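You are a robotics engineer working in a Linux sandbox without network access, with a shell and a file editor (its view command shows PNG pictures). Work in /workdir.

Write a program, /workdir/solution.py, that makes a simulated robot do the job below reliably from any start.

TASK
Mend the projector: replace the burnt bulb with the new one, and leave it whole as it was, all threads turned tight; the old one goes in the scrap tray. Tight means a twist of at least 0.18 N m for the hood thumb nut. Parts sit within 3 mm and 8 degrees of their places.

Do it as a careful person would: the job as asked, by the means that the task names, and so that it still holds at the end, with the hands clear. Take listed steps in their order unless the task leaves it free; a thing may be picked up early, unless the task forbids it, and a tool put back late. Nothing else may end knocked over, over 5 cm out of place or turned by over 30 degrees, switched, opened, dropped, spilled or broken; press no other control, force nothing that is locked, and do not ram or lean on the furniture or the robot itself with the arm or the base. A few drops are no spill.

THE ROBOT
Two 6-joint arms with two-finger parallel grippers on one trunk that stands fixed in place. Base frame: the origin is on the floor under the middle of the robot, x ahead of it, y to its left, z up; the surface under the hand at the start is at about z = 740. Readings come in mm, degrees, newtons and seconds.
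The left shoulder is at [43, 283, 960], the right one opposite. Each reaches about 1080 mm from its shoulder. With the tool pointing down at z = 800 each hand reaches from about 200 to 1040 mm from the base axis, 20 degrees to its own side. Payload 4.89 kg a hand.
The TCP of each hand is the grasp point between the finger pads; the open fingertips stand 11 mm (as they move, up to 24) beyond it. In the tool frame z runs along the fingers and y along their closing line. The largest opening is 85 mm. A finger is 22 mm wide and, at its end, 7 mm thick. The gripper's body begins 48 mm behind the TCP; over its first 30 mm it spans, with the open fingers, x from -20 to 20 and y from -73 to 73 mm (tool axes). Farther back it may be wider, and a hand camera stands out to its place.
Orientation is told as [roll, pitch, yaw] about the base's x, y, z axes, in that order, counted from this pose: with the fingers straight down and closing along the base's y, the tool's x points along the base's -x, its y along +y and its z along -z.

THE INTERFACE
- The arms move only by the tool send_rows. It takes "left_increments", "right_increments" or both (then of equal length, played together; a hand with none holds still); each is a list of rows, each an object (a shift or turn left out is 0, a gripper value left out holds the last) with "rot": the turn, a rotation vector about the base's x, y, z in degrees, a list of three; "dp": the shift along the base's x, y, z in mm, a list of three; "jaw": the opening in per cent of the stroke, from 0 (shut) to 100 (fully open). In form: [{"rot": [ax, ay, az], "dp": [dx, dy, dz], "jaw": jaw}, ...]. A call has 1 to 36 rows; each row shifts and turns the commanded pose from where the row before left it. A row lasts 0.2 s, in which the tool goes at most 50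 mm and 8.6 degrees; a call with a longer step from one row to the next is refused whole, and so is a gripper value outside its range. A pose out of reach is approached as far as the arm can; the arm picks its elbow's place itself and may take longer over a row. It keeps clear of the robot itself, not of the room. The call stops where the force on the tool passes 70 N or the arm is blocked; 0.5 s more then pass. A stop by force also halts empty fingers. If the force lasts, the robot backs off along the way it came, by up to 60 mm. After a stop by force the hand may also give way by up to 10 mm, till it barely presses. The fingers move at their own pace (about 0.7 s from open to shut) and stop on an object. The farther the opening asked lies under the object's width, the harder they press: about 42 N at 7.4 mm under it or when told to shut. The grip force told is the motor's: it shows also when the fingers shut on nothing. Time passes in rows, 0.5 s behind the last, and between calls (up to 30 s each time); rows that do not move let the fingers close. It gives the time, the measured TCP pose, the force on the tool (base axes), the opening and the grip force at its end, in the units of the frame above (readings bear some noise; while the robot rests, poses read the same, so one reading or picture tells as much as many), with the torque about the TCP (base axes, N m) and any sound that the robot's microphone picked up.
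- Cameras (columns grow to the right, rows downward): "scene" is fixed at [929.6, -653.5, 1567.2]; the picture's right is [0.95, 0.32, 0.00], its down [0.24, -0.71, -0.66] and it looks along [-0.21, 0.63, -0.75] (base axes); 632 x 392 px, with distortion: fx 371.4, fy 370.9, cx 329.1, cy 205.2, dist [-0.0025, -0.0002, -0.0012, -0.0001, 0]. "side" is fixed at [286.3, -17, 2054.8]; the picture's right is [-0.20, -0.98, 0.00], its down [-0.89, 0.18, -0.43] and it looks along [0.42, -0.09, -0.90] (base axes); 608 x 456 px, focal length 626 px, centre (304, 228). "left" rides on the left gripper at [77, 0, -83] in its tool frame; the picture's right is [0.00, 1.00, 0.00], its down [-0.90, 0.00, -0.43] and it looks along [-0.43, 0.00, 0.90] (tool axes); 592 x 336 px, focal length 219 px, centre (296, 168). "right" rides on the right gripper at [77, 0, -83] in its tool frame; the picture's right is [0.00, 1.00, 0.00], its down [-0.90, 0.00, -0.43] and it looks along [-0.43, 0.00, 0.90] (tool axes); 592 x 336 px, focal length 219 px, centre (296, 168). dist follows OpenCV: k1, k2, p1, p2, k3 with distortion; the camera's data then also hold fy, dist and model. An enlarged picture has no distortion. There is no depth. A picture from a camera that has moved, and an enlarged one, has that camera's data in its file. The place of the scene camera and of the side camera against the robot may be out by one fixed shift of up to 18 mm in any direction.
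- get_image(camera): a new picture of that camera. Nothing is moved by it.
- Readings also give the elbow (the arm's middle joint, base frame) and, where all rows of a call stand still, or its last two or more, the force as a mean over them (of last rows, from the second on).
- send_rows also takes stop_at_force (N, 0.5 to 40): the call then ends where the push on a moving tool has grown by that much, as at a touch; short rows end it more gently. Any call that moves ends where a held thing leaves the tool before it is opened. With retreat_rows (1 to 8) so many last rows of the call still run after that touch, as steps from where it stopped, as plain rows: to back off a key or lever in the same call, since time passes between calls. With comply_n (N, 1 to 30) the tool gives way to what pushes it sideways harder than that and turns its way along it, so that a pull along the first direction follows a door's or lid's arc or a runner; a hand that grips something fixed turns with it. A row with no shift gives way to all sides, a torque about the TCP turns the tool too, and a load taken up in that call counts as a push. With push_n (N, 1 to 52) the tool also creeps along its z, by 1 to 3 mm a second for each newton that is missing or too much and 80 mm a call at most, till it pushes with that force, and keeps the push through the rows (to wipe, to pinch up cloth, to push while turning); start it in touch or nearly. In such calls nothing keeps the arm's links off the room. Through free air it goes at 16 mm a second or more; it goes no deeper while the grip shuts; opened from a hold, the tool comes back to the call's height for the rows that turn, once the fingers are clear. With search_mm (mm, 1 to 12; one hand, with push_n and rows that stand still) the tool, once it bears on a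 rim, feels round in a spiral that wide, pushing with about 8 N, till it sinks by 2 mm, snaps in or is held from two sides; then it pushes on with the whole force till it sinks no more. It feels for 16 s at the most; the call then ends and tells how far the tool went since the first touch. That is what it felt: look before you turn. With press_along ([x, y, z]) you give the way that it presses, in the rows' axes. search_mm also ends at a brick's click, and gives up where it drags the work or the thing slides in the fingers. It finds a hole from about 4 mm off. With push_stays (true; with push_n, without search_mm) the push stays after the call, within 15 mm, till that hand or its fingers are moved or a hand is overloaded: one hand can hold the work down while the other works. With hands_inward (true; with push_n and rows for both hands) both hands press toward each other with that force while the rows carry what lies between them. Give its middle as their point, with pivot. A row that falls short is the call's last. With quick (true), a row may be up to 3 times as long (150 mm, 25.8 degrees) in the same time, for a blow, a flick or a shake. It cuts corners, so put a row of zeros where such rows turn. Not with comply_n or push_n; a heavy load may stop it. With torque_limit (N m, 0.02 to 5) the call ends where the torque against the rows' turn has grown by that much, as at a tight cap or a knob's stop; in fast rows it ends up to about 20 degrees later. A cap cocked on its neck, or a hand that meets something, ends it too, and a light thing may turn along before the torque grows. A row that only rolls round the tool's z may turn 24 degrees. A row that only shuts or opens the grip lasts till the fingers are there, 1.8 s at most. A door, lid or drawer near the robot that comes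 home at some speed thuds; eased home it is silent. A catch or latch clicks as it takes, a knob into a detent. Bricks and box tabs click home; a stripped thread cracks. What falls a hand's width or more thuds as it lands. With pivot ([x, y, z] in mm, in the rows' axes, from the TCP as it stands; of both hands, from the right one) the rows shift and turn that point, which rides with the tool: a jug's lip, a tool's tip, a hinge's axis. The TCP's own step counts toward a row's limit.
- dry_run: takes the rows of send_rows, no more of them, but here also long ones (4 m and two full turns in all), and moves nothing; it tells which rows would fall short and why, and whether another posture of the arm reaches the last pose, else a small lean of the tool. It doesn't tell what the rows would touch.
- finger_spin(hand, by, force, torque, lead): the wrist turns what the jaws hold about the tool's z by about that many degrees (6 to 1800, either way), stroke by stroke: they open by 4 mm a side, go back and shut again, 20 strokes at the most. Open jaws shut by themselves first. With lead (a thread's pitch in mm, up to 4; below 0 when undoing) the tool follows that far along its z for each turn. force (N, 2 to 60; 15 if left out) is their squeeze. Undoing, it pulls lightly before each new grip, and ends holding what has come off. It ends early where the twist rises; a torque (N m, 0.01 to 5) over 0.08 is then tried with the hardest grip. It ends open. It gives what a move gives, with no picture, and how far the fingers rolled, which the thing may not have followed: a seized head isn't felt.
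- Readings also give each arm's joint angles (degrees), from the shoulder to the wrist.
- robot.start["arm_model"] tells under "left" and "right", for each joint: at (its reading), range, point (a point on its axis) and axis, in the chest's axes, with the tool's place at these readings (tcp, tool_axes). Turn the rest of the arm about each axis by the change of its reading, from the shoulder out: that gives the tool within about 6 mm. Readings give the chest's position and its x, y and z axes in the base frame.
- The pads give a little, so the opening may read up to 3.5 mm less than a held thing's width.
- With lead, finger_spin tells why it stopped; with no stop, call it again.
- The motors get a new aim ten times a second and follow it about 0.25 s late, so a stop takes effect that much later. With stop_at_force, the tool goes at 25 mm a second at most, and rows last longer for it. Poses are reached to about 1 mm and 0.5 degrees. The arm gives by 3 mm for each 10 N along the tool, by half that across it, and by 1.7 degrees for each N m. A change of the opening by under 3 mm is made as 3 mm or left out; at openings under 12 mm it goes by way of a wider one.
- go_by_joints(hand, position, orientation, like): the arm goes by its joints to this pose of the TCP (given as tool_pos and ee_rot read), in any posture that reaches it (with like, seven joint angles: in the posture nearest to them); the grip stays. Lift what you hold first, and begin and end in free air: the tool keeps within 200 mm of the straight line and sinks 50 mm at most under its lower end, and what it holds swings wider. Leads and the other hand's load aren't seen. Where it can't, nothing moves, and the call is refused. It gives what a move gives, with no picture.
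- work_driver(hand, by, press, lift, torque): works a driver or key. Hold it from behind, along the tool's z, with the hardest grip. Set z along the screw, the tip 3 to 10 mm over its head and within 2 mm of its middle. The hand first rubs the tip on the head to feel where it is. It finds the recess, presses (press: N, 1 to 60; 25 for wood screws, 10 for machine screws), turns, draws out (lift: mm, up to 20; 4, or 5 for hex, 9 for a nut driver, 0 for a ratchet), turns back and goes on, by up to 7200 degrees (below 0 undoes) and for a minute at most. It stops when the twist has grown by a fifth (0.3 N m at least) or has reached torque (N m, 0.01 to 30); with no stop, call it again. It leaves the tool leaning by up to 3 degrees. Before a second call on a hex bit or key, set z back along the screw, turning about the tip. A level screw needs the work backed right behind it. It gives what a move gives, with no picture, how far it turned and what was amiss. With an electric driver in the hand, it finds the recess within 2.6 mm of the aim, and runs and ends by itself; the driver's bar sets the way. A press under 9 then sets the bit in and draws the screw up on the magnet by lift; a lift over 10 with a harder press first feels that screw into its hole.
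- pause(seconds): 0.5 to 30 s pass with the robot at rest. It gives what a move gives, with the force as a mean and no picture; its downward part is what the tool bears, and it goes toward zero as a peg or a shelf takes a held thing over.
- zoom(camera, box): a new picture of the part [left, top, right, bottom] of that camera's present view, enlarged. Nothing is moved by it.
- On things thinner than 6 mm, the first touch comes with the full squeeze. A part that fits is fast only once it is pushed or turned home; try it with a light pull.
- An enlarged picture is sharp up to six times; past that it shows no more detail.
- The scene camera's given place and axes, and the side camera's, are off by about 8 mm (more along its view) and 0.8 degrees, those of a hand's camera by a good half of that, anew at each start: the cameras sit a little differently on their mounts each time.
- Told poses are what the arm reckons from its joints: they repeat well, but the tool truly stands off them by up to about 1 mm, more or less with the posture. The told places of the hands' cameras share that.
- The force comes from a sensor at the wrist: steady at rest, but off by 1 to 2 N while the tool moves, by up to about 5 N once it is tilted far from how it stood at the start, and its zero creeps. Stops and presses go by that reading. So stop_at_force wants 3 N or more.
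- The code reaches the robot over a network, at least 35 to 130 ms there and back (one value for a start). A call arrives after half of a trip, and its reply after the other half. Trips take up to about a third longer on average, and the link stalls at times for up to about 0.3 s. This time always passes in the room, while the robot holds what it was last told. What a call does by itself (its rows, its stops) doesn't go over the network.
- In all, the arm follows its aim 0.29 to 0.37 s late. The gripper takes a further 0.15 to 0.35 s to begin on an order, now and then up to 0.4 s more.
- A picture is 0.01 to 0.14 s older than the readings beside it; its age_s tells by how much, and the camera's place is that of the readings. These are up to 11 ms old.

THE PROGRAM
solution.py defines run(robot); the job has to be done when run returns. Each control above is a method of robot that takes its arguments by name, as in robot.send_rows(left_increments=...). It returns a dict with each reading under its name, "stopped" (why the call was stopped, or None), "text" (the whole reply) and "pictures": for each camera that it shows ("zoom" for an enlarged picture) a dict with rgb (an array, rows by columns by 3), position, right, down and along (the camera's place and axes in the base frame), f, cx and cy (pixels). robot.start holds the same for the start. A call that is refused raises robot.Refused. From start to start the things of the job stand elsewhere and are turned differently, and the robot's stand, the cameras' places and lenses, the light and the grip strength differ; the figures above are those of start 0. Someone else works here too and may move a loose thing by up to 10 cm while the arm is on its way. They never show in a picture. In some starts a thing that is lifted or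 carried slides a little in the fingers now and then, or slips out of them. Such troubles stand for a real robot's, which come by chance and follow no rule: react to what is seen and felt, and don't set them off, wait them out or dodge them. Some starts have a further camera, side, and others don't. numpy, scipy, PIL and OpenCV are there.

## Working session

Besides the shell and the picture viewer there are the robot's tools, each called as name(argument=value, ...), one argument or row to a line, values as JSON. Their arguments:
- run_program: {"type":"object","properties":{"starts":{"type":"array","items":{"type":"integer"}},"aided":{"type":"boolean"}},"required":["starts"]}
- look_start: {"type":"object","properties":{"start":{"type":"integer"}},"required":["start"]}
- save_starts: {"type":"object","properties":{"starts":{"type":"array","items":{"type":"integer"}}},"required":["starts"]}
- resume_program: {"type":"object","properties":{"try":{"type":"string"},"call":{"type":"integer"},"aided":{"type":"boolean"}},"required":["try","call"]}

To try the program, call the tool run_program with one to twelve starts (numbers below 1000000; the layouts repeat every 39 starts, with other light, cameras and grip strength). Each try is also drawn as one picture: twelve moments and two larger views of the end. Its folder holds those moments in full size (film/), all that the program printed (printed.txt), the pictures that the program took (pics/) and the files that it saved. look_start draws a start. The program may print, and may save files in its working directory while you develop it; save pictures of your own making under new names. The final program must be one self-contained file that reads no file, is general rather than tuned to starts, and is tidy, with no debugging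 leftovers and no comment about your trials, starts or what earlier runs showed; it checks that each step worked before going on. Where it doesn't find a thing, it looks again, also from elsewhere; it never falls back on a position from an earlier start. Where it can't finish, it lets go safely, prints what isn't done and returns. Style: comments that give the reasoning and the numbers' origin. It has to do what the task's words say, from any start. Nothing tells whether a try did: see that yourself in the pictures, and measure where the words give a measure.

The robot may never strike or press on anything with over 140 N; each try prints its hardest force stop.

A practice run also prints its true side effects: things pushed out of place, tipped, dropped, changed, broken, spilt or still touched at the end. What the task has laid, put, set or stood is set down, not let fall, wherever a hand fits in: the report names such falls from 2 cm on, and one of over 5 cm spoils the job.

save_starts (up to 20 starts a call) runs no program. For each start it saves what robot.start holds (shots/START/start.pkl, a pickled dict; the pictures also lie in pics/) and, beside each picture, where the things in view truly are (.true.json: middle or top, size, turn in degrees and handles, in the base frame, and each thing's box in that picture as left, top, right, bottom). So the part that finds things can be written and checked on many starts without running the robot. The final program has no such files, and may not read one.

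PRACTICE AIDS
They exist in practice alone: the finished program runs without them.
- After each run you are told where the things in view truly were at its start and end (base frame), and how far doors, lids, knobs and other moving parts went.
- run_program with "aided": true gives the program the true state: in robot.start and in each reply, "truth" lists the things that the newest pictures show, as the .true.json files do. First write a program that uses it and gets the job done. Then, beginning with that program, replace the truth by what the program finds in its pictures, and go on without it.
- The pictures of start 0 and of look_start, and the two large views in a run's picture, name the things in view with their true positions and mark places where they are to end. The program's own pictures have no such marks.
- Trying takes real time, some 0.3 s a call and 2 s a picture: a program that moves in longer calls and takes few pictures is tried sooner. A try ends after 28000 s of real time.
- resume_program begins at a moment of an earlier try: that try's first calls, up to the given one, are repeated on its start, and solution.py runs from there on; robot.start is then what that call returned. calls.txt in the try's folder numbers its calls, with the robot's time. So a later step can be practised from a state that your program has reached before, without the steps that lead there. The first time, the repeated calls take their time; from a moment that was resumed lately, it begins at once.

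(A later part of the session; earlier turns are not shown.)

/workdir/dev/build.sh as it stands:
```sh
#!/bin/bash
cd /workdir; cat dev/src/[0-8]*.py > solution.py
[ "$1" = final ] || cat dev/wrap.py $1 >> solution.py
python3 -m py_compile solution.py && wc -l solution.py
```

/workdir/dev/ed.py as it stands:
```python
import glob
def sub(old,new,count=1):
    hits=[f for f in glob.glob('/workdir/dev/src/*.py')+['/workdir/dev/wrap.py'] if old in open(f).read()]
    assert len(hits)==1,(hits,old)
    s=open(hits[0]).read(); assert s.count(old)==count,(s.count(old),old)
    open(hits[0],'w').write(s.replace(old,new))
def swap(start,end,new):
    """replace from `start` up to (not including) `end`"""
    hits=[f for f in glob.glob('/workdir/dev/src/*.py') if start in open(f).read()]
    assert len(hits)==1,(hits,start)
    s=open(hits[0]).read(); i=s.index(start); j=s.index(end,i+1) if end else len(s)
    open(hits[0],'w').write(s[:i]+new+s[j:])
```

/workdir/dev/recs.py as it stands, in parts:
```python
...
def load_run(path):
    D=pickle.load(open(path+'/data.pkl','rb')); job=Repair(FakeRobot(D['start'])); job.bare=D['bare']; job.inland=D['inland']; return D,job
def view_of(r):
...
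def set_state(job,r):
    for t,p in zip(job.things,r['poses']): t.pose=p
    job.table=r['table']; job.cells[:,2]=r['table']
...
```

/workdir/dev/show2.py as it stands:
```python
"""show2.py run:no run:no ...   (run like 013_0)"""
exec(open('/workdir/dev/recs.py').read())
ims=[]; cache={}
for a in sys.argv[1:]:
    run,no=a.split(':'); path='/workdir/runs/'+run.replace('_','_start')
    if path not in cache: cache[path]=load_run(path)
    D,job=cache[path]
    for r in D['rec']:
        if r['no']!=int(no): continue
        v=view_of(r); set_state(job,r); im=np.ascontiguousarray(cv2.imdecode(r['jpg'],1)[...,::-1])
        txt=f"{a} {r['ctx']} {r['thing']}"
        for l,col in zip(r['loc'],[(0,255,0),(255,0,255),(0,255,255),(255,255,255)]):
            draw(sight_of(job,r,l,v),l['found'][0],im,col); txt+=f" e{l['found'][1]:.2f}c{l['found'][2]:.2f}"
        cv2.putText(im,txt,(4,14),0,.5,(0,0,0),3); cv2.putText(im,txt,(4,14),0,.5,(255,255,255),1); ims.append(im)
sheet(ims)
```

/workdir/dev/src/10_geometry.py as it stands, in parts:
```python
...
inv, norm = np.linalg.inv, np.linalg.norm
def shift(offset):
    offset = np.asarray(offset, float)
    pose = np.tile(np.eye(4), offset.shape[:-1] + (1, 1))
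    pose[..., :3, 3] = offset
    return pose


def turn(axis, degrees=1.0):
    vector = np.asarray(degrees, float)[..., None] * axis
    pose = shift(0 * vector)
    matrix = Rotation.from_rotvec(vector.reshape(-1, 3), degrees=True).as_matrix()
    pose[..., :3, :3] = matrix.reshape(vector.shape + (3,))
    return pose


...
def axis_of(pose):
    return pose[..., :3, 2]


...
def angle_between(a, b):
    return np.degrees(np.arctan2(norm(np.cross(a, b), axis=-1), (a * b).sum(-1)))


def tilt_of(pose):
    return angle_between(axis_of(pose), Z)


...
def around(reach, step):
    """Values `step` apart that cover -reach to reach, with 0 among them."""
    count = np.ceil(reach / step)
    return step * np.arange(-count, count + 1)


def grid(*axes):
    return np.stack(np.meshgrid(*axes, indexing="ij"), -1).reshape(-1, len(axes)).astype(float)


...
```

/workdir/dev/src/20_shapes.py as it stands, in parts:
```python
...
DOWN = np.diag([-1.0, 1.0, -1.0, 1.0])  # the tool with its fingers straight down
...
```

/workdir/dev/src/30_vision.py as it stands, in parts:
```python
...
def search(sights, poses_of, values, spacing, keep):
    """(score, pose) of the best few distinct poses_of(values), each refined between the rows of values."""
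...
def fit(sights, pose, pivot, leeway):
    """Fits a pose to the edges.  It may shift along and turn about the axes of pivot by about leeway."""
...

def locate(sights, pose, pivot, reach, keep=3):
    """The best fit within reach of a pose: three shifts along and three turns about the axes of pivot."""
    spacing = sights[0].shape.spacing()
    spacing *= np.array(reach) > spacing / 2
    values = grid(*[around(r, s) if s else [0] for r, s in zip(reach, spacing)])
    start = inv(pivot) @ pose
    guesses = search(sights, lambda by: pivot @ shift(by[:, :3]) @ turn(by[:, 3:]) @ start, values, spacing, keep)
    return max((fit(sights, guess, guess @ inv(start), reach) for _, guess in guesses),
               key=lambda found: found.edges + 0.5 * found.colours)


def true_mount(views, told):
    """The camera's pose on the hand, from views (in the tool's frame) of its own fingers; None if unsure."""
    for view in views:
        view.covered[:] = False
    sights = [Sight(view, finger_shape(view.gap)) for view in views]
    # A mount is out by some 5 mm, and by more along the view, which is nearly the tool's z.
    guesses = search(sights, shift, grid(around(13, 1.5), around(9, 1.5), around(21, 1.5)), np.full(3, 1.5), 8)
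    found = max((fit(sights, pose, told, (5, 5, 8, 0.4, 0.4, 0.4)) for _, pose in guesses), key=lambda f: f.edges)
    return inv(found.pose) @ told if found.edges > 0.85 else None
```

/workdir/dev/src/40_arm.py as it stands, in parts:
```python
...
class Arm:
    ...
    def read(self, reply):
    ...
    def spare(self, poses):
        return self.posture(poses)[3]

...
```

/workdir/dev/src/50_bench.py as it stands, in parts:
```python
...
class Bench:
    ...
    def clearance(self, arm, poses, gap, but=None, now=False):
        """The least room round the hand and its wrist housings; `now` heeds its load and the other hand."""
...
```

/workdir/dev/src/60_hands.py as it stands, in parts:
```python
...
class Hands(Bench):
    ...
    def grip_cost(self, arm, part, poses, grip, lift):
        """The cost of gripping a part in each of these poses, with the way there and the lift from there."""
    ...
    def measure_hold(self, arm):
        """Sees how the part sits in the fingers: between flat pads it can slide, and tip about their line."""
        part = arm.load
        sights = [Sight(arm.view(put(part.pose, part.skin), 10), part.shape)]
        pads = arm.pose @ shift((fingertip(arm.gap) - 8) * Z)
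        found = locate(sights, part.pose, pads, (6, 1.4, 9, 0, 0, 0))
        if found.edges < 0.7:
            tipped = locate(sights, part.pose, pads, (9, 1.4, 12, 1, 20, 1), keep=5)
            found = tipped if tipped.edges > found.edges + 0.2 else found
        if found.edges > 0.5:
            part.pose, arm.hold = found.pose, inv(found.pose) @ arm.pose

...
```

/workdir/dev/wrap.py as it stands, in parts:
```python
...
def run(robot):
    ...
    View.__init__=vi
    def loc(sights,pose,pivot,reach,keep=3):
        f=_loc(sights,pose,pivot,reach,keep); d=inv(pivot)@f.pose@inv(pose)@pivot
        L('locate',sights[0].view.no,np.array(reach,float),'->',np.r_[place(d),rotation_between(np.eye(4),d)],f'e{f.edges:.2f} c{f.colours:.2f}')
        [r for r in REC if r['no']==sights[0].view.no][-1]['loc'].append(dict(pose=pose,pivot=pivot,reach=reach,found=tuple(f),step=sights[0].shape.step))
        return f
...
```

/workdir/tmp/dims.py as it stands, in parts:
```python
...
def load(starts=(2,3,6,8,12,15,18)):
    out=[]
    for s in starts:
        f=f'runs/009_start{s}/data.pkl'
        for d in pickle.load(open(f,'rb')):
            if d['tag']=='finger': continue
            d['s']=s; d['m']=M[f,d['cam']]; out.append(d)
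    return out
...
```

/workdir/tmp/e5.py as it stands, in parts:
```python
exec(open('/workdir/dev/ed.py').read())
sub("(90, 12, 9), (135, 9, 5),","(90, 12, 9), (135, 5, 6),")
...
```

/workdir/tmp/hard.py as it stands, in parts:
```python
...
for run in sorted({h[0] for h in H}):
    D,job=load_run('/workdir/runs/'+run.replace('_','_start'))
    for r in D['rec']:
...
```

```bash
cd /workdir; cat > tmp/e7.py <<'E'
exec(open('/workdir/dev/ed.py').read())
swap("def locate(sights","def true_mount",'''def locate(sights, pose, pivot, reach):
    """The best fit within reach of a pose: three shifts along and three turns about the axes of pivot."""
    def moved(from_pose, by):
        return from_pose @ inv(start) @ shift(by[..., :3]) @ turn(by[..., 3:]) @ start

    def best(guesses, *known):
        return max([*known, *(fit(sights, guess, guess @ inv(start), reach) for guess in guesses)],
                   key=lambda found: found.edges + 0.5 * found.colours)

    start, steps = inv(pivot) @ pose, sights[0].shape.spacing()
    spacing = steps * (np.array(reach) > steps / 2)
    values = grid(*[around(r, s) if s else [0] for r, s in zip(reach, spacing)])
    found = best(guess for _, guess in search(sights, lambda by: moved(pose, by), values, spacing, 3))
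    # A fit can settle on neighbouring edges; small jolts shake it loose.
    for jolt in np.random.default_rng(0).normal(0, 0.4, (24, 6)) * np.minimum(reach, steps):
        if found.edges < 0.92:
            found = best([moved(found.pose, jolt)], found)
    return found


''')
sub("(9, 1.4, 12, 1, 20, 1), keep=5)","(9, 1.4, 12, 1, 20, 1))")
sub("def loc(sights,pose,pivot,reach,keep=3):\n        f=_loc(sights,pose,pivot,reach,keep)","def loc(sights,pose,pivot,reach):\n        f=_loc(sights,pose,pivot,reach)")
E
python3 tmp/e7.py; dev/build.sh
```

```text
1711 solution.py
```

run_program(
  starts=[0,5,6,7,8,10,11,12,13,14,15,17],
  aided=true,
)

```text
start 0: the program ran to its end; ended at 958 s after 487 calls; force stops 0; side effects: none; picture: runs/015_start0/film.png
truly, at the start (base frame, mm): lamp hood middle [830.0, 52.0, 830.0], turned -90.0 degrees; new bulb middle [671.0, -256.0, 752.0], turned -125.0 degrees; hood thumb nut middle [854.0, 106.0, 876.0], turned -90.0 degrees; hood thumb nut middle [806.0, -2.0, 876.0], turned -90.0 degrees; scrap tray top [950.0, -316.0, 744.0], turned -68.0 degrees
truly, at the end (base frame, mm): lamp hood middle [830.0, 52.0, 830.0], turned -90.0 degrees; new bulb middle [830.0, 52.0, 806.0], turned -116.0 degrees; hood thumb nut middle [854.0, 106.0, 876.0], turned 26.0 degrees; hood thumb nut middle [806.0, -2.0, 876.0], turned 24.0 degrees; burnt bulb middle [953.0, -316.0, 756.0], turned -98.0 degrees; scrap tray top [950.0, -316.0, 744.0], turned -68.0 degrees
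778:T 0.31 N m. | 925:T 0.32 N m. | 958:OK

start 5: the program ran to its end; ended at 568 s after 319 calls; force stops 0; side effects: none; picture: runs/015_start5/film.png
truly, at the start (base frame, mm): lamp hood middle [830.0, 102.0, 830.0], turned -90.0 degrees; new bulb middle [693.0, 38.0, 752.0], turned -135.0 degrees; hood thumb nut middle [854.0, 156.0, 876.0], turned -90.0 degrees; hood thumb nut middle [806.0, 48.0, 876.0], turned -90.0 degrees; scrap tray top [836.0, -230.0, 744.0], turned -118.0 degrees; projector body middle [830.0, 40.0, 809.0], turned -90.0 degrees
truly, at the end (base frame, mm): lamp chimney middle [594.0, -185.0, 762.0], turned 154.0 degrees; lamp hood middle [620.0, 340.0, 797.0], turned -83.0 degrees; new bulb middle [830.0, 102.0, 806.0], turned 90.0 degrees; hood thumb nut middle [821.0, 280.0, 749.0], turned -123.0 degrees; hood thumb nut middle [670.0, 150.0, 749.0], turned -122.0 degrees; burnt bulb middle [839.0, -230.0, 756.0], turned -118.0 degrees; scrap tray top [836.0, -230.0, 744.0], turned -118.0 degrees
538:!the chimney is not where it was. | 550:!no hand can get at the chimney. | 550:!no hand can get at the chimney. | 550:!no hand can get at the chimney. | 550:!no hand can get at the chimney. | 550:!no hand can get at the chimney. | 550:!no hand can get at the chimney. | 550:!no hand can get at the chimney. | 550:!no hand can get at the chimney. | 568:Not done, not in its final place: chimney, hood, thumb nut, thumb nut.

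start 6: the program ran to its end; ended at 974 s after 481 calls; force stops 0; side effects: none; picture: runs/015_start6/film.png
truly, at the start (base frame, mm): lamp hood middle [780.0, 252.0, 830.0], turned -90.0 degrees; new bulb middle [712.0, -53.0, 752.0], turned -95.0 degrees; hood thumb nut middle [804.0, 306.0, 876.0], turned -90.0 degrees; hood thumb nut middle [756.0, 198.0, 876.0], turned -90.0 degrees; scrap tray top [846.0, -167.0, 744.0], turned -56.0 degrees
truly, at the end (base frame, mm): lamp hood middle [780.0, 252.0, 830.0], turned -90.0 degrees; new bulb middle [780.0, 252.0, 806.0], turned -116.0 degrees; hood thumb nut middle [803.0, 306.0, 876.0], turned 21.0 degrees; hood thumb nut middle [756.0, 198.0, 876.0], turned 16.0 degrees; burnt bulb middle [847.0, -166.0, 756.0], turned -116.0 degrees; scrap tray top [846.0, -167.0, 744.0], turned -56.0 degrees
798:T 0.28 N m. | 942:T 0.30 N m. | 974:OK

start 7: the program ran to its end; ended at 951 s after 478 calls; force stops 0; side effects: none; picture: runs/015_start7/film.png
truly, at the start (base frame, mm): lamp hood middle [730.0, 202.0, 830.0], turned -90.0 degrees; new bulb middle [534.0, -56.0, 752.0], turned 100.0 degrees; hood thumb nut middle [754.0, 256.0, 876.0], turned -90.0 degrees; hood thumb nut middle [706.0, 148.0, 876.0], turned -90.0 degrees; scrap tray top [728.0, -233.0, 744.0], turned -126.0 degrees; projector body middle [730.0, 140.0, 809.0], turned -90.0 degrees; scrap tray middle [728.0, -233.0, 754.0], turned -126.0 degrees; leaflet middle [965.0, 205.0, 873.0], turned -80.0 degrees
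truly, at the end (base frame, mm): lamp hood middle [730.0, 203.0, 830.0], turned -90.0 degrees; new bulb middle [730.0, 202.0, 806.0], turned -109.0 degrees; hood thumb nut middle [754.0, 256.0, 876.0], turned 23.0 degrees; hood thumb nut middle [706.0, 148.0, 876.0], turned 12.0 degrees; burnt bulb middle [730.0, -234.0, 756.0], turned -126.0 degrees; scrap tray top [728.0, -233.0, 744.0], turned -126.0 degrees
296:!the thumb nut slipped out of the fingers. | 783:T 0.28 N m. | 920:T 0.28 N m. | 951:OK

start 8: the program ran to its end; ended at 1033 s after 506 calls; force stops 0; side effects: none; picture: runs/015_start8/film.png
truly, at the start (base frame, mm): lamp hood middle [780.0, 202.0, 830.0], turned -90.0 degrees; new bulb middle [673.0, -143.0, 752.0], turned 28.0 degrees; hood thumb nut middle [804.0, 256.0, 876.0], turned -90.0 degrees; hood thumb nut middle [756.0, 148.0, 876.0], turned -90.0 degrees; scrap tray top [896.0, -181.0, 744.0], turned -61.0 degrees; projector body middle [780.0, 140.0, 809.0], turned -90.0 degrees
truly, at the end (base frame, mm): lamp hood middle [780.0, 202.0, 830.0], turned -90.0 degrees; new bulb middle [780.0, 202.0, 806.0], turned -121.0 degrees; hood thumb nut middle [804.0, 256.0, 876.0], turned -1.0 degrees; hood thumb nut middle [756.0, 148.0, 876.0], turned 13.0 degrees; burnt bulb middle [898.0, -180.0, 756.0], turned -76.0 degrees; scrap tray top [896.0, -181.0, 744.0], turned -61.0 degrees
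811:T 0.34 N m. | 830:!the thumb nut is not where it was. | 998:T 0.37 N m. | 1033:OK

start 10: the program ran to its end; ended at 1032 s after 522 calls; force stops 0; side effects: none; picture: runs/015_start10/film.png
truly, at the start (base frame, mm): lamp hood middle [730.0, 52.0, 830.0], turned -90.0 degrees; new bulb middle [624.0, -194.0, 752.0], turned -84.0 degrees; hood thumb nut middle [754.0, 106.0, 876.0], turned -90.0 degrees; hood thumb nut middle [706.0, -2.0, 876.0], turned -90.0 degrees; scrap tray top [894.0, -256.0, 744.0], turned -106.0 degrees; projector body middle [730.0, -10.0, 809.0], turned -90.0 degrees
truly, at the end (base frame, mm): lamp hood middle [730.0, 53.0, 830.0], turned -90.0 degrees; new bulb middle [730.0, 52.0, 806.0], turned -150.0 degrees; hood thumb nut middle [754.0, 106.0, 876.0], turned 7.0 degrees; hood thumb nut middle [706.0, -2.0, 876.0], turned 18.0 degrees; burnt bulb middle [895.0, -256.0, 756.0], turned -91.0 degrees; scrap tray top [894.0, -256.0, 744.0], turned -106.0 degrees
577:!the chimney is not between the fingers. | 590:!the chimney is not where it was. | 856:T 0.34 N m. | 1001:T 0.30 N m. | 1032:OK

start 11: the program ran to its end; ended at 1129 s after 590 calls; force stops 0; side effects: none; picture: runs/015_start11/film.png
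truly, at the start (base frame, mm): lamp hood middle [780.0, 52.0, 830.0], turned -90.0 degrees; new bulb middle [895.0, -237.0, 752.0], turned 11.0 degrees; hood thumb nut middle [804.0, 106.0, 876.0], turned -90.0 degrees; hood thumb nut middle [756.0, -2.0, 876.0], turned -90.0 degrees; scrap tray top [772.0, -370.0, 744.0], turned -68.0 degrees; scrap tray middle [772.0, -370.0, 754.0], turned -68.0 degrees; projector body middle [780.0, -10.0, 809.0], turned -90.0 degrees
truly, at the end (base frame, mm): lamp hood middle [779.0, 52.0, 830.0], turned -90.0 degrees; new bulb middle [780.0, 52.0, 806.0], turned -120.0 degrees; hood thumb nut middle [804.0, 106.0, 876.0], turned 1.0 degrees; hood thumb nut middle [756.0, -2.0, 876.0], turned 18.0 degrees; burnt bulb middle [770.0, -372.0, 757.0], turned 84.0 degrees; scrap tray top [772.0, -370.0, 744.0], turned -68.0 degrees
428:!the tray needs another grip. | 826:T 0.31 N m. | 857:!the thumb nut slipped out of the fingers. | 1094:T 0.35 N m. | 1129:OK

start 12: the program ran to its end; ended at 947 s after 483 calls; force stops 0; side effects: none; picture: runs/015_start12/film.png
truly, at the start (base frame, mm): lamp hood middle [730.0, 152.0, 830.0], turned -90.0 degrees; new bulb middle [584.0, 148.0, 752.0], turned -158.0 degrees; hood thumb nut middle [754.0, 206.0, 876.0], turned -90.0 degrees; hood thumb nut middle [706.0, 98.0, 876.0], turned -90.0 degrees; scrap tray top [798.0, -194.0, 744.0], turned -24.0 degrees; projector body middle [730.0, 90.0, 809.0], turned -90.0 degrees
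truly, at the end (base frame, mm): lamp hood middle [730.0, 152.0, 830.0], turned -90.0 degrees; new bulb middle [730.0, 152.0, 806.0], turned -29.0 degrees; hood thumb nut middle [753.0, 206.0, 876.0], turned 18.0 degrees; hood thumb nut middle [706.0, 98.0, 876.0], turned 21.0 degrees; burnt bulb middle [796.0, -190.0, 757.0], turned -128.0 degrees; scrap tray top [798.0, -194.0, 744.0], turned -24.0 degrees
780:T 0.28 N m. | 917:T 0.31 N m. | 947:OK

start 13: the program ran to its end; ended at 1033 s after 501 calls; force stops 0; side effects: none; picture: runs/015_start13/film.png
truly, at the start (base frame, mm): lamp hood middle [780.0, 102.0, 830.0], turned -90.0 degrees; new bulb middle [891.0, -164.0, 752.0], turned -140.0 degrees; hood thumb nut middle [804.0, 156.0, 876.0], turned -90.0 degrees; hood thumb nut middle [756.0, 48.0, 876.0], turned -90.0 degrees; scrap tray top [681.0, -226.0, 744.0], turned -34.0 degrees; scrap tray middle [681.0, -226.0, 754.0], turned -34.0 degrees; projector body middle [780.0, 40.0, 809.0], turned -90.0 degrees
truly, at the end (base frame, mm): lamp hood middle [780.0, 103.0, 830.0], turned -90.0 degrees; new bulb middle [780.0, 102.0, 806.0], turned 133.0 degrees; hood thumb nut middle [804.0, 156.0, 876.0], turned 10.0 degrees; hood thumb nut middle [756.0, 48.0, 876.0], turned 19.0 degrees; burnt bulb middle [677.0, -230.0, 757.0], turned -124.0 degrees; scrap tray top [681.0, -226.0, 744.0], turned -34.0 degrees
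483:!the new bulb is not where it was. | 855:T 0.29 N m. | 1001:T 0.30 N m. | 1032:OK

start 14: the program ran to its end; ended at 1033 s after 532 calls; force stops 0; side effects: none; picture: runs/015_start14/film.png
truly, at the start (base frame, mm): lamp hood middle [730.0, 102.0, 830.0], turned -90.0 degrees; new bulb middle [570.0, 82.0, 752.0], turned -94.0 degrees; hood thumb nut middle [754.0, 156.0, 876.0], turned -90.0 degrees; hood thumb nut middle [706.0, 48.0, 876.0], turned -90.0 degrees; scrap tray top [843.0, -238.0, 744.0], turned -97.0 degrees; projector body middle [730.0, 40.0, 809.0], turned -90.0 degrees
truly, at the end (base frame, mm): lamp hood middle [730.0, 102.0, 830.0], turned -90.0 degrees; new bulb middle [730.0, 102.0, 806.0], turned 0.0 degrees; hood thumb nut middle [754.0, 156.0, 876.0], turned 9.0 degrees; hood thumb nut middle [706.0, 48.0, 876.0], turned 20.0 degrees; burnt bulb middle [844.0, -240.0, 757.0], turned -82.0 degrees; scrap tray top [843.0, -238.0, 744.0], turned -97.0 degrees
661:!the hood slipped out of the fingers. | 858:T 0.28 N m. | 997:T 0.33 N m. | 1032:OK

start 15: the program ran to its end; ended at 964 s after 480 calls; force stops 0; side effects: none; picture: runs/015_start15/film.png
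truly, at the start (base frame, mm): lamp hood middle [830.0, 202.0, 830.0], turned -90.0 degrees; new bulb middle [736.0, -68.0, 752.0], turned -130.0 degrees; hood thumb nut middle [854.0, 256.0, 876.0], turned -90.0 degrees; hood thumb nut middle [806.0, 148.0, 876.0], turned -90.0 degrees; scrap tray top [921.0, -222.0, 744.0], turned -120.0 degrees; projector body middle [830.0, 140.0, 809.0], turned -90.0 degrees
truly, at the end (base frame, mm): lamp hood middle [830.0, 202.0, 830.0], turned -90.0 degrees; new bulb middle [830.0, 202.0, 806.0], turned 15.0 degrees; hood thumb nut middle [854.0, 256.0, 876.0], turned 22.0 degrees; hood thumb nut middle [806.0, 148.0, 876.0], turned 16.0 degrees; burnt bulb middle [923.0, -221.0, 756.0], turned -89.0 degrees; scrap tray top [921.0, -222.0, 744.0], turned -120.0 degrees
786:T 0.29 N m. | 931:T 0.29 N m. | 964:OK

start 17: the program ran to its end; ended at 1102 s after 540 calls; force stops 0; side effects: none; picture: runs/015_start17/film.png
truly, at the start (base frame, mm): lamp hood middle [880.0, 102.0, 830.0], turned -90.0 degrees; new bulb middle [757.0, -63.0, 752.0], turned -27.0 degrees; hood thumb nut middle [904.0, 156.0, 876.0], turned -90.0 degrees; hood thumb nut middle [856.0, 48.0, 876.0], turned -90.0 degrees; scrap tray top [868.0, -330.0, 744.0], turned -89.0 degrees; scrap tray middle [868.0, -330.0, 754.0], turned -89.0 degrees
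truly, at the end (base frame, mm): lamp hood middle [879.0, 101.0, 830.0], turned -90.0 degrees; new bulb middle [879.0, 102.0, 806.0], turned -134.0 degrees; hood thumb nut middle [903.0, 156.0, 876.0], turned 8.0 degrees; hood thumb nut middle [856.0, 48.0, 876.0], turned 24.0 degrees; burnt bulb middle [870.0, -331.0, 756.0], turned -89.0 degrees; scrap tray top [868.0, -330.0, 744.0], turned -89.0 degrees
336:!the hood slipped out of the fingers. | 371:!the fingers did not close on the hood. | 392:!the fingers did not close on the hood. | 920:T 0.30 N m. | 1066:T 0.28 N m. | 1102:OK
```

```bash
cd /workdir; dev/lg 015_start5 520 550 | head -24; echo; dev/lg 015_start10 568 604 a | cut -c1-150
```

```text
 526 locate 297 [6. 6. 0. 0. 0. 0.] -> [0.1 -0.2 0. 0. 0. 0.] e0.85 c0.88
 526 < inspect new bulb True [830. 101.8 771.8] tilt0 b-0 err [0. -0.2 -0.2] truetilt 0
 526 > seek scrap tray
 526 > seek burnt bulb
 526 > seek new bulb
 526 > seek chimney
 526 > seek hood
 526 > seek thumb nut
 526 > seek thumb nut
 526 > mount chimney
 526 <plan chimney left grip0 -> [829.8 101.9 771.8] tilt0 b-0
 526 > gauge
 526 > vantage left [829.8 101.9 886.8] 70 []
 531 locate 301 [15. 15. 0. 0. 0. 3.8] -> [-0.4 -0.2 0. 0. 0. 0.1] e0.76 c1.00
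 531 < inspect projector True [829.4 101.8 739.8] tilt0 b0 err [-0.4 -0.2 -0.2] truetilt 0
 531 locate 302 [5. 5. 0. 0. 0. 0.] -> [0.5 0.1 0. 0. 0. 0.] e1.00 c1.00
 531 locate 303 [5. 5. 0. 0. 0. 0.] -> [0.7 0.3 0. 0. 0. 0.] e1.00 c1.00
 531 locate 304 [6. 6. 0. 0. 0. 0.] -> [-0.1 0. 0. 0. 0. 0.] e0.84 c0.86
 531 < inspect new bulb True [829.9 101.9 771.8] tilt0 b0 err [-0.1 -0.1 -0.2] truetilt 0
 531 <plan chimney left grip0 -> [830. 102. 771.8] tilt0 b0
 531 > take left chimney grip0w43
 538 locate 308 [15. 15. 0. 0. 0. 0.] -> [13.2 -4.6 0. 0. 0. 0.] e0.04 c0.00
 538 < inspect chimney False [639.8 -90. 739.8] tilt0 b-41 err [45.8 95. 17.8] truetilt 90
## 538 Setback: the chimney is not where it was.

 569 . 309 l 3 [490.2 -109.6 881.5] [0.2 0. -36.] F [0.3 0.5 0.3] Tz 0.03 g 53.8 
 569 locate 310 [15. 15. 0. 0. 0. 0.] -> [0.1 0.2 0. 0. 0. 0.] e0.96 c1.00
 569 < inspect chimney True [490.3 -109.9 739.7] tilt0 b-51 err [0.3 0.1 -0.3] truetilt 0
 570 . 311 l 1 [491.1 -110.1 881.5] [0.2 0. -36.] F [0.1 0.6 -0.1] Tz 0.02 g 53.8 
 574 . 312 l 15 {'stop_at_force': 5} [490.7 -109.6 818.8] [-0.3 0.1 -36.] F [0.6 0.6 0.5] Tz 0.01 g 53.8 
 574 locate 313 [4. 4. 0. 0. 0. 0.] -> [2.2 8.9 0. 0. 0. 0.] e0.05 c0.11
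 574 < inspect chimney False [490.3 -109.9 739.7] tilt0 b-51 err [-19.7 87.1 -0.3] truetilt 0
 577 . 314 l 7 [490.9 -109.8 881.2] [-0.3 0.1 -36.] F [0.4 0.6 -0.6] Tz 0.0 g 53.8 
## 577 Setback: the chimney is not between the fingers.
 577 > seek scrap tray
 577 > seek burnt bulb
 577 > seek new bulb
 577 > seek chimney
 577 > seek hood
 577 > seek thumb nut
 577 > seek thumb nut
 577 > mount chimney
 577 <plan chimney left grip0 -> [730.1 51.8 771.7] tilt0 b-15
 577 > gauge
 577 > vantage left [730.1 51.8 886.7] 70 []
 578 . 315 l 1 [490.8 -109.9 881.2] [0. 0.1 -36.] F [0.1 0.5 -0.5] Tz 0.0 g 84.6 
 580 . 316 l 4 [490.7 -109.8 955.8] [0. 0.1 -36.] F [0. 0.8 -0.6] Tz 0.0 g 84.6 
 582 . 317 l 9 [729.9 51.4 956.3] [-0.2 0.1 -30.1] F [0.3 0.6 -0.2] Tz 0.02 g 84.6 
 582 locate 318 [15. 15. 0. 0. 0. 3.8] -> [-0.6 -0.2 0. 0. 0. -0.1] e0.79 c1.00
 582 < inspect projector True [729.5 51.6 739.7] tilt0 b0 err [-0.4 -0.4 -0.3] truetilt 0
 582 locate 319 [5. 5. 0. 0. 0. 0.] -> [0.7 -0.1 0. 0. 0. 0.] e1.00 c0.99
 582 locate 320 [5. 5. 0. 0. 0. 0.] -> [0.9 0.4 0. 0. 0. 0.] e1.00 c1.00
 582 locate 321 [6. 6. 0. 0. 0. 0.] -> [-0.4 0.1 0. 0. 0. 0.] e0.82 c0.88
 582 < inspect new bulb True [729.9 51.9 771.7] tilt0 b0 err [-0.1 -0.1 -0.3] truetilt 0
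 582 <plan chimney left grip0 -> [730.3 51.7 771.7] tilt0 b-15
 582 > take left chimney grip0w43
 586 . 322 l 9 [489.5 -109.9 956.8] [-0.1 -0.1 -21.] F [0.3 0.6 -0.5] Tz 0.0 g 84.6 
 588 . 323 l 4 [490.3 -110.2 881.4] [-0.2 -0.1 -21.] F [0.1 0.9 -0.3] Tz 0.01 g 84.6 
 590 . 324 l 3 [490.3 -110.2 881.5] [-0.2 -0.1 -21.] F [0.2 0.9 0.3] Tz 0.01 g 53.8 
 590 locate 325 [15. 15. 0. 0. 0. 0.] -> [-18.3 18.2 0. 0. 0. 0.] e0.11 c0.00
 590 < inspect chimney False [490.3 -109.9 739.7] tilt0 b-51 err [-19.7 87.1 -0.3] truetilt 0
## 590 Setback: the chimney is not where it was.
 590 > seek scrap tray
 590 > seek burnt bulb
 590 > seek new bulb
 590 > seek chimney
 593 . 326 l 7 [490. -110.1 1069.1] [-0.2 -0.1 -21.] F [0.1 0.9 -0.7] Tz 0.0 g 53.8 
 597 . 327 l 18 [389. 560.3 1068.5] [0.3 0.1 0.] F [0.4 0.5 -0.4] Tz 0.0 g 53.8 
 600 . 328 r 13 [490.3 -109.7 1069.2] [-0.2 0.2 0.1] F [0.9 -1.5 -0.2] Tz 0.0 g 35.5 
 602 . 329 r 3 [490.6 -110. 1039.7] [-0.2 0.2 0.1] F [1.2 -0.8 0.1] Tz 0.01 g 35.5 
 604 . 330 r 3 [490.6 -110. 1039.7] [-0.2 0.2 0.1] F [1. -0.7 0.1] Tz 0.01 g 84.6 
 604 locate 335 [10. 10. 0. 0. 0. 0.] -> [0. -0.1 0. 0. 0. 0.] e0.88 c0.95
 604 < inspect chimney True [508.8 -196.3 739.7] tilt0 b0 err [-1.2 0.7 -0.3] truetilt 0
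 604 < spot chimney None [508.8 -196.3 739.7] tilt0 b0 err [-1.2 0.7 -0.3] truetilt 0 cpu8.8
 604 > seek hood
 604 > seek thumb nut
 604 > seek thumb nut
 604 > mount chimney
 604 <plan chimney left grip0 -> [730.3 51.7 771.7] tilt0 b75
 604 > gauge
 604 > vantage left [730.3 51.7 886.7] 70 []
```

```bash
cd /workdir; cat > dev/hist.py <<'E'
"""hist.py run name"""
import pickle,sys
D=pickle.load(open('/workdir/runs/'+sys.argv[1].replace('_','_start')+'/data.pkl','rb')); last=None; n0=None
for r in D['rec']:
    c=[(t['centre'],t['tilt']) for t in r['truth'] if sys.argv[2] in t['name'] and 'centre' in t]
    if c and c!=last: print(f'(till {n0})',r['no'],r['ctx'],r['thing'],c); last=c
    if c: n0=r['no']
E
python3 dev/hist.py 015_5 chimney; dev/lg 015_start5 395 505 | grep -v 'seek\|locate' | cut -c1-130
```

```text
(till None) 177 inspect chimney [([830.0, 102.0, 812.0], 0)]
(till 180) 183 measure_hold chimney [([830.0, 102.0, 892.0], 0)]
(till 183) 187 measure_hold chimney [([640.0, -90.0, 799.0], 0)]
(till 187) 193 inspect chimney [([640.0, -90.0, 780.0], 0)]
(till 276) 308 inspect chimney [([594.0, -185.0, 762.0], 90)]
 403 < inspect burnt bulb True [559.8 89.6 739.8] tilt0 b-33 err [-0.2 -0.4 -0.2] truetilt 0
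 403 > scrap burnt bulb
 403 <plan burnt bulb left grip60 -> [866.1 -248.6 756.3] tilt90 b152
 403 > take left burnt bulb grip60w25
 410 < inspect burnt bulb True [559.7 89.9 739.8] tilt0 b-33 err [-0.3 -0.1 -0.2] truetilt 0
 415 < inspect burnt bulb True [560.1 89.9 739.8] tilt0 b-33 err [0.1 -0.1 -0.2] truetilt 0
 418 < measure_hold burnt bulb None [560. 89.6 760.7] tilt0 b-33 err [0. -0.4 0.7] truetilt 0
 418 > vantage left [836.1 -232.6 752.8] 130 [] scrap tray
 424 < inspect scrap tray True [838. -229.4 739.8] tilt0 b-118 err [2. 0.6 -1.2] truetilt 0
 424 <plan burnt bulb left grip60 -> [868. -245.4 756.3] tilt90 b152
 424 > set_down left [868. -245.4 756.3] tilt90 b152 40
 428 < measure_hold burnt bulb None [867.9 -245.1 796.5] tilt90 b152 err [-0.1 -0.1 0.5] truetilt 90
 438 < inspect burnt bulb True [868.7 -244.9 756.3] tilt90 b153 err [-0.5 0.7 0.3] truetilt 90 cpu1.1
 438 < inspect scrap tray True [837.1 -231.8 739.8] tilt0 b-119 err [1.1 -1.8 -1.2] truetilt 0
 438 > mount new bulb
 438 < plan new bulb None [725.7 28.6 752.3] tilt90 b166 err [-0.2 -0.9 0.3] truetilt 90
 438 > set_aside new bulb
 438 <plan new bulb left grip60 -> [610. 40. 739.8] tilt0 b-125
 438 > take left new bulb grip60w25
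 445 < inspect new bulb True [726.3 29.1 752.3] tilt90 b166 err [0.3 -0.5 0.3] truetilt 90
 451 < inspect new bulb True [726.5 29.2 752.3] tilt90 b166 err [0.6 -0.4 0.3] truetilt 90
 455 < measure_hold new bulb None [724.6 29.4 773.2] tilt90 b166 err [-1.4 -0.2 0.2] truetilt 90
 455 > set_down left [610. 40. 739.8] tilt0 b-125
 462 < measure_hold new bulb None [609.9 40.3 759.6] tilt0 b-125 err [0.9 0.3 0.6] truetilt 0
 471 < inspect new bulb True [608.9 39.9 739.8] tilt0 b-125 err [-0.1 -0.1 -0.2] truetilt 0
 471 > mount new bulb
 471 <plan new bulb left grip0 -> [829.8 101.9 771.8] tilt0 b-90
 471 > gauge
 471 > vantage left [829.8 101.9 886.8] 70 []
 479 < inspect projector True [829.5 101.7 739.8] tilt0 b0 err [-0.4 -0.3 -0.2] truetilt 0
 479 <plan new bulb left grip0 -> [829.8 101.9 771.8] tilt0 b-90
 479 > take left new bulb grip0w25
 486 < inspect new bulb True [609. 39.7 739.8] tilt0 b-125 err [0. -0.3 -0.2] truetilt 0
 490 < inspect new bulb True [609.4 40. 739.8] tilt0 b-125 err [0.4 0. -0.2] truetilt 0
 495 < measure_hold new bulb None [608.4 40.5 760.6] tilt0 b-125 err [-0.6 0.5 0.6] truetilt 0
 500 < measure_hold new bulb None [829.8 102.5 795.8] tilt0 b-90 err [-0.3 0.4 0.8] truetilt 0
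 502 > insert left [829.8 101.9 771.8] tilt0 b-90
```

```bash
cd /workdir; dev/lg 015_start5 479 550 a | grep ' \. ' | awk '{print $1,$3,$4,$0}' | sed 's/^[0-9]* [0-9]* . //' | cut -c1-125 | grep -v 'stop_at' | head -40; grep -c thud runs/015_start5/log.txt; python3 dev/show2.py 015_5:276 015_5:308 015_5:312 015_5:313
```

```text
 479 . 263 l 16 [829. 103.1 957.] [0.3 0.1 -0.2] F [0.5 0.3 -0.1] Tz 0.04 g 85.2 
 482 . 267 l 8 [608.3 40.5 956.8] [0. -0.1 -19.6] F [0.9 0.2 0.3] Tz 0.04 g 85.2 
 483 . 268 l 5 [608.6 40.3 857.4] [0. -0.1 -19.6] F [0.7 0.3 0.3] Tz 0.03 g 85.2 
 486 . 269 l 3 [608.6 40.3 857.5] [0. -0.1 -19.6] F [0.6 0.3 0.2] Tz 0.03 g 35.2 
 487 . 271 l 1 [608.6 40.4 857.5] [0. -0.1 -19.6] F [0.7 0.2 0.1] Tz 0.04 g 35.2 
 493 . 274 l 3 [609.1 40.4 800.] [0. -0.1 -19.6] F [0.5 0.4 0.4] Tz 0.05 g 24.0 
 496 . 277 l 4 [608.6 39.6 875.3] [0. -0.1 -19.6] F [0.4 0.6 -0.8] Tz 0.03 g 24.0 
 499 . 278 l 10 [830.1 102.5 875.2] [0.1 -0.2 14.8] F [0.5 0.5 0.2] Tz 0.03 g 24.0 
 500 . 279 l 3 [830. 102.5 855.2] [0.1 -0.2 14.8] F [0.9 0.4 0.3] Tz 0.04 g 24.0 
 502 . 281 l 3 [829.9 102.5 855.2] [0.1 -0.2 15.3] F [0.7 0.4 0.2] Tz 0.03 g 24.0 
 503 . 282 l 3 [829.9 102.5 855.2] [0.1 -0.2 15.3] F [0.6 0.7 0.7] Tz 0.03 g 24.0 
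 510 . 285 l 3 [830.2 102.2 833.1] [0.1 -0.2 15.3] F [0.2 0.5 4.7] Tz 0.04 g 24.0 
 511 . 286 l 3 [830.2 102.2 833.1] [0.1 -0.2 15.3] F [-0.7 0.8 8.3] Tz 0.05 g 24.0 
 512 . 287 l 3 [830.3 102.1 833.] [0.1 -0.2 15.3] F [-1.6 0.9 12.1] Tz 0.04 g 24.0 
 513 . 288 l 3 [830.3 102.1 833.] [0.1 -0.2 15.3] F [-2.4 1.6 15.8] Tz 0.05 g 24.0 
 515 . 289 l 3 [830.3 102. 832.9] [0.1 -0.2 15.3] F [-3.1 1.7 19.4] Tz 0.05 g 24.0 
 516 . 290 l 3 [830.4 102. 832.9] [0.2 -0.2 15.3] F [-4.1 2.1 22.9] Tz 0.06 g 24.0 
 517 . 291 l 3 [830.4 102. 832.9] [0.2 -0.2 15.3] F [-4.9 2.2 26.5] Tz 0.04 g 24.0 
 518 . 292 l 3 [830.5 101.9 832.8] [0.2 -0.2 15.3] F [-5.7 3. 30.2] Tz 0.04 g 24.0 
 520 . 293 l 3 [830. 101.8 832.2] [0.2 -0.2 15.3] F [-8.2 3.4 30.9] Tz 0.05 g 24.4 snap
 522 . 294 l 8 [830. 101.8 832.2] [0.2 -0.2 15.3] F [-2.8 1.8 3.] Tz 0.02 g 24.4 
 524 . 295 l 3 [830. 101.9 832.2] [0.1 -0.2 15.3] F [0.7 0.3 0.5] Tz 0.04 g 34.8 
 526 . 296 l 7 [830.4 101.5 889.4] [0.1 -0.2 15.3] F [0.9 0.2 -0.1] Tz 0.04 g 34.8 
 528 . 298 l 1 [830.5 101.7 889.3] [-0.1 -0.1 15.] F [1. 0.8 0.2] Tz 0.02 g 85.2 
 530 . 299 l 4 [830.6 101.7 956.6] [-0.1 0. 15.] F [0.8 0.7 0.] Tz 0.03 g 85.2 
 531 . 300 l 4 [830. 102.1 957.] [0.1 0.3 -0.1] F [0.9 0.8 0.1] Tz 0.03 g 85.2 
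 535 . 305 l 9 [639.3 -89.6 956.8] [0. 0. -26.5] F [1.5 0.8 0.4] Tz 0.03 g 85.2 
 536 . 306 l 4 [639.7 -89.4 881.7] [0. 0. -26.4] F [1.2 0.6 0.6] Tz 0.05 g 85.2 
 538 . 307 l 3 [639.7 -89.4 881.7] [0. 0. -26.4] F [1.1 0.7 0.6] Tz 0.05 g 53.2 
 541 . 309 l 7 [639.5 -89.4 1069.7] [0. 0. -26.4] F [0.5 0.7 -0.1] Tz 0.04 g 53.2 
 545 . 310 l 18 [390. 559.7 1069.3] [0. 0. -0.2] F [0.8 0.5 -0.1] Tz 0.02 g 53.2 
 549 . 311 r 14 [639.6 -89.8 1068.9] [-0.1 0.2 -0.1] F [-0.1 0.6 0.4] Tz -0.02 g 85.2 
 550 . 312 r 3 [639.5 -90.1 1039.5] [-0.1 0.1 -0.1] F [0. 0.4 -0.1] Tz 0.02 g 85.2 
0
```

View /workdir/runs/015_start5/film.png

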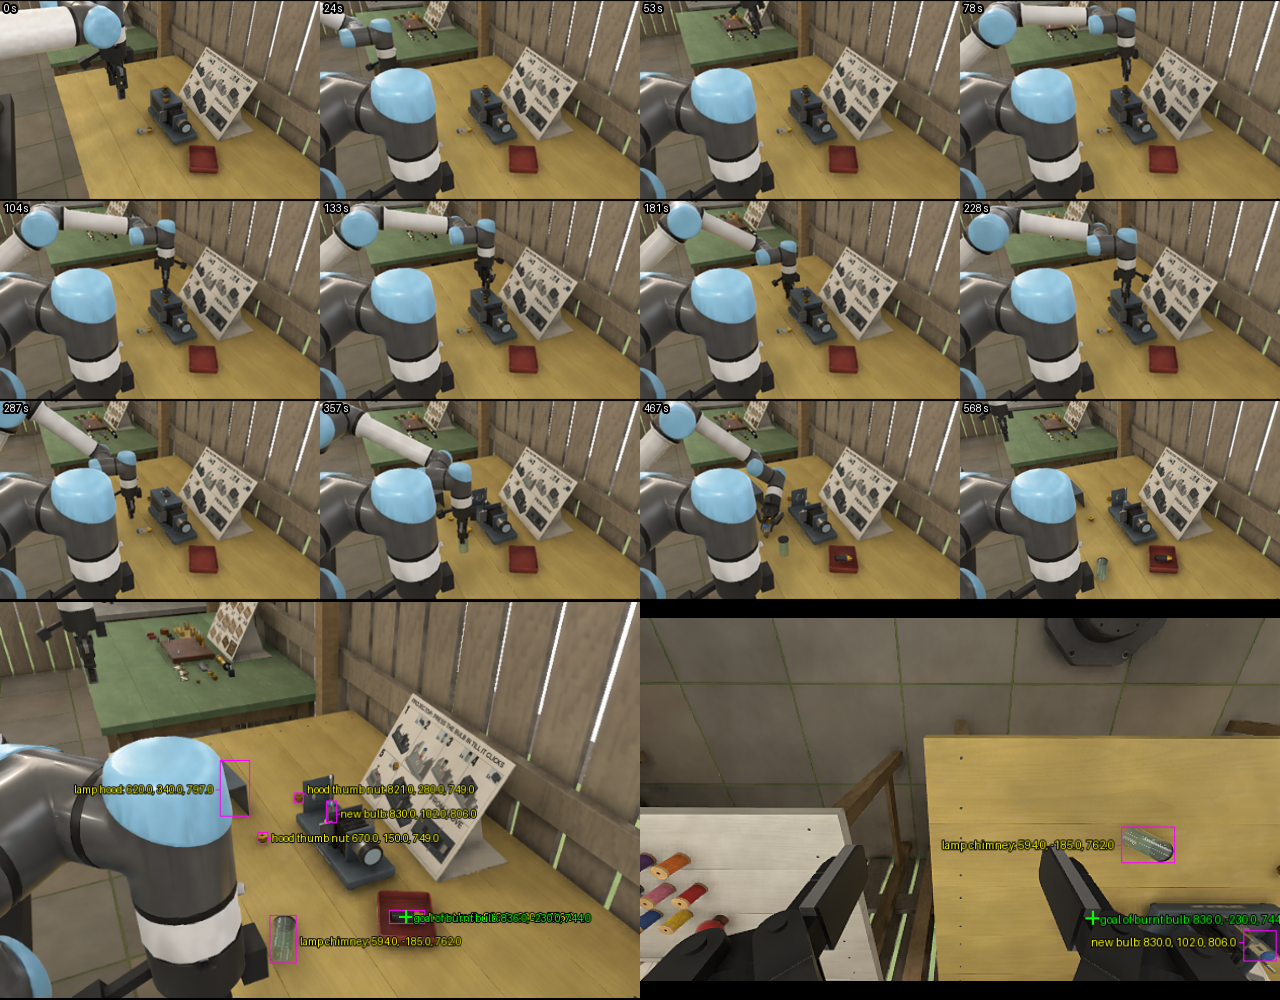

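```bash
cd /workdir; dev/lg 015_start5 549 550 | grep -v seek | head -8; cat > tmp/s5.py <<'E'
exec(open('/workdir/dev/recs.py').read())
D,j=load_run('/workdir/runs/015_start5'); set_state(j,D['rec'][-1])
for t,p in zip(j.things,D['poses']): t.pose=p
p=j.chimney
for arm in j.arms:
    for g in p.grips:
        poses=p.pose@p.spins@g.tool; lean=angle_between(axis_of(poses),-Z); sp=arm.spare(poses); cl=j.clearance(arm,poses,53,p); c=j.grip_cost(arm,p,p.pose@p.spins,g,20)
        k=lean.argsort()[:2]
        if lean.min()<63: print(arm.name,round(tilt_of(g.tool@DOWN)),[(round(a),round(b),round(c_),round(d,1)) for a,b,c_,d in zip(lean[k],sp[k],cl[k],c[k].tolist())])
E
python3 tmp/s5.py; python3 dev/show2.py 015_5:313 015_5:314 015_5:315 015_5:316 015_5:317
```

```text
 550 locate 317 [10. 10. 0. 0. 0. 12.6] -> [0.4 -1.2 0. 0. 0. 0.] e0.72 c0.72
 550 < inspect chimney True [864.1 144.6 793.5] tilt90 b140 err [239.6 355.5 31.5] truetilt 90
 550 < spot chimney None [864.1 144.6 793.5] tilt90 b140 err [239.6 355.5 31.5] truetilt 90 cpu9.3
 550 > mount chimney
 550 < plan chimney None [864.1 144.6 793.5] tilt90 b140 err [239.6 355.5 31.5] truetilt 90
 550 > set_aside chimney
 550 < plan chimney None [864.1 144.6 793.5] tilt90 b140 err [239.6 355.5 31.5] truetilt 90
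 550 < plan chimney None [864.1 144.6 793.5] tilt90 b140 err [239.6 355.5 31.5] truetilt 90
left 45 [(45, 265, -2, inf), (47, 276, -7, inf)]
left 45 [(45, 265, -2, inf), (47, 276, -7, inf)]
left 60 [(30, 227, -14, inf), (33, 244, -11, inf)]
left 60 [(30, 227, -14, inf), (33, 244, -11, inf)]
left 90 [(0, 111, -13, inf), (15, 135, -13, inf)]
left 90 [(0, 111, -13, inf), (15, 135, -13, inf)]
left 135 [(45, -100, -14, inf), (47, -100, -16, inf)]
left 135 [(45, -100, -14, inf), (47, -83, -16, inf)]
right 45 [(45, -30, -2, inf), (47, 9, -2, inf)]
right 45 [(45, -30, -2, inf), (47, 9, -2, inf)]
right 60 [(30, -33, -14, inf), (33, 18, -11, inf)]
right 60 [(30, -33, -14, inf), (33, 18, -11, inf)]
right 90 [(0, -54, -13, inf), (15, 9, -13, inf)]
right 90 [(0, -54, -13, inf), (15, 9, -13, inf)]
right 135 [(45, -122, -14, inf), (47, -72, -16, inf)]
right 135 [(45, -122, -14, inf), (47, -72, -16, inf)]
```

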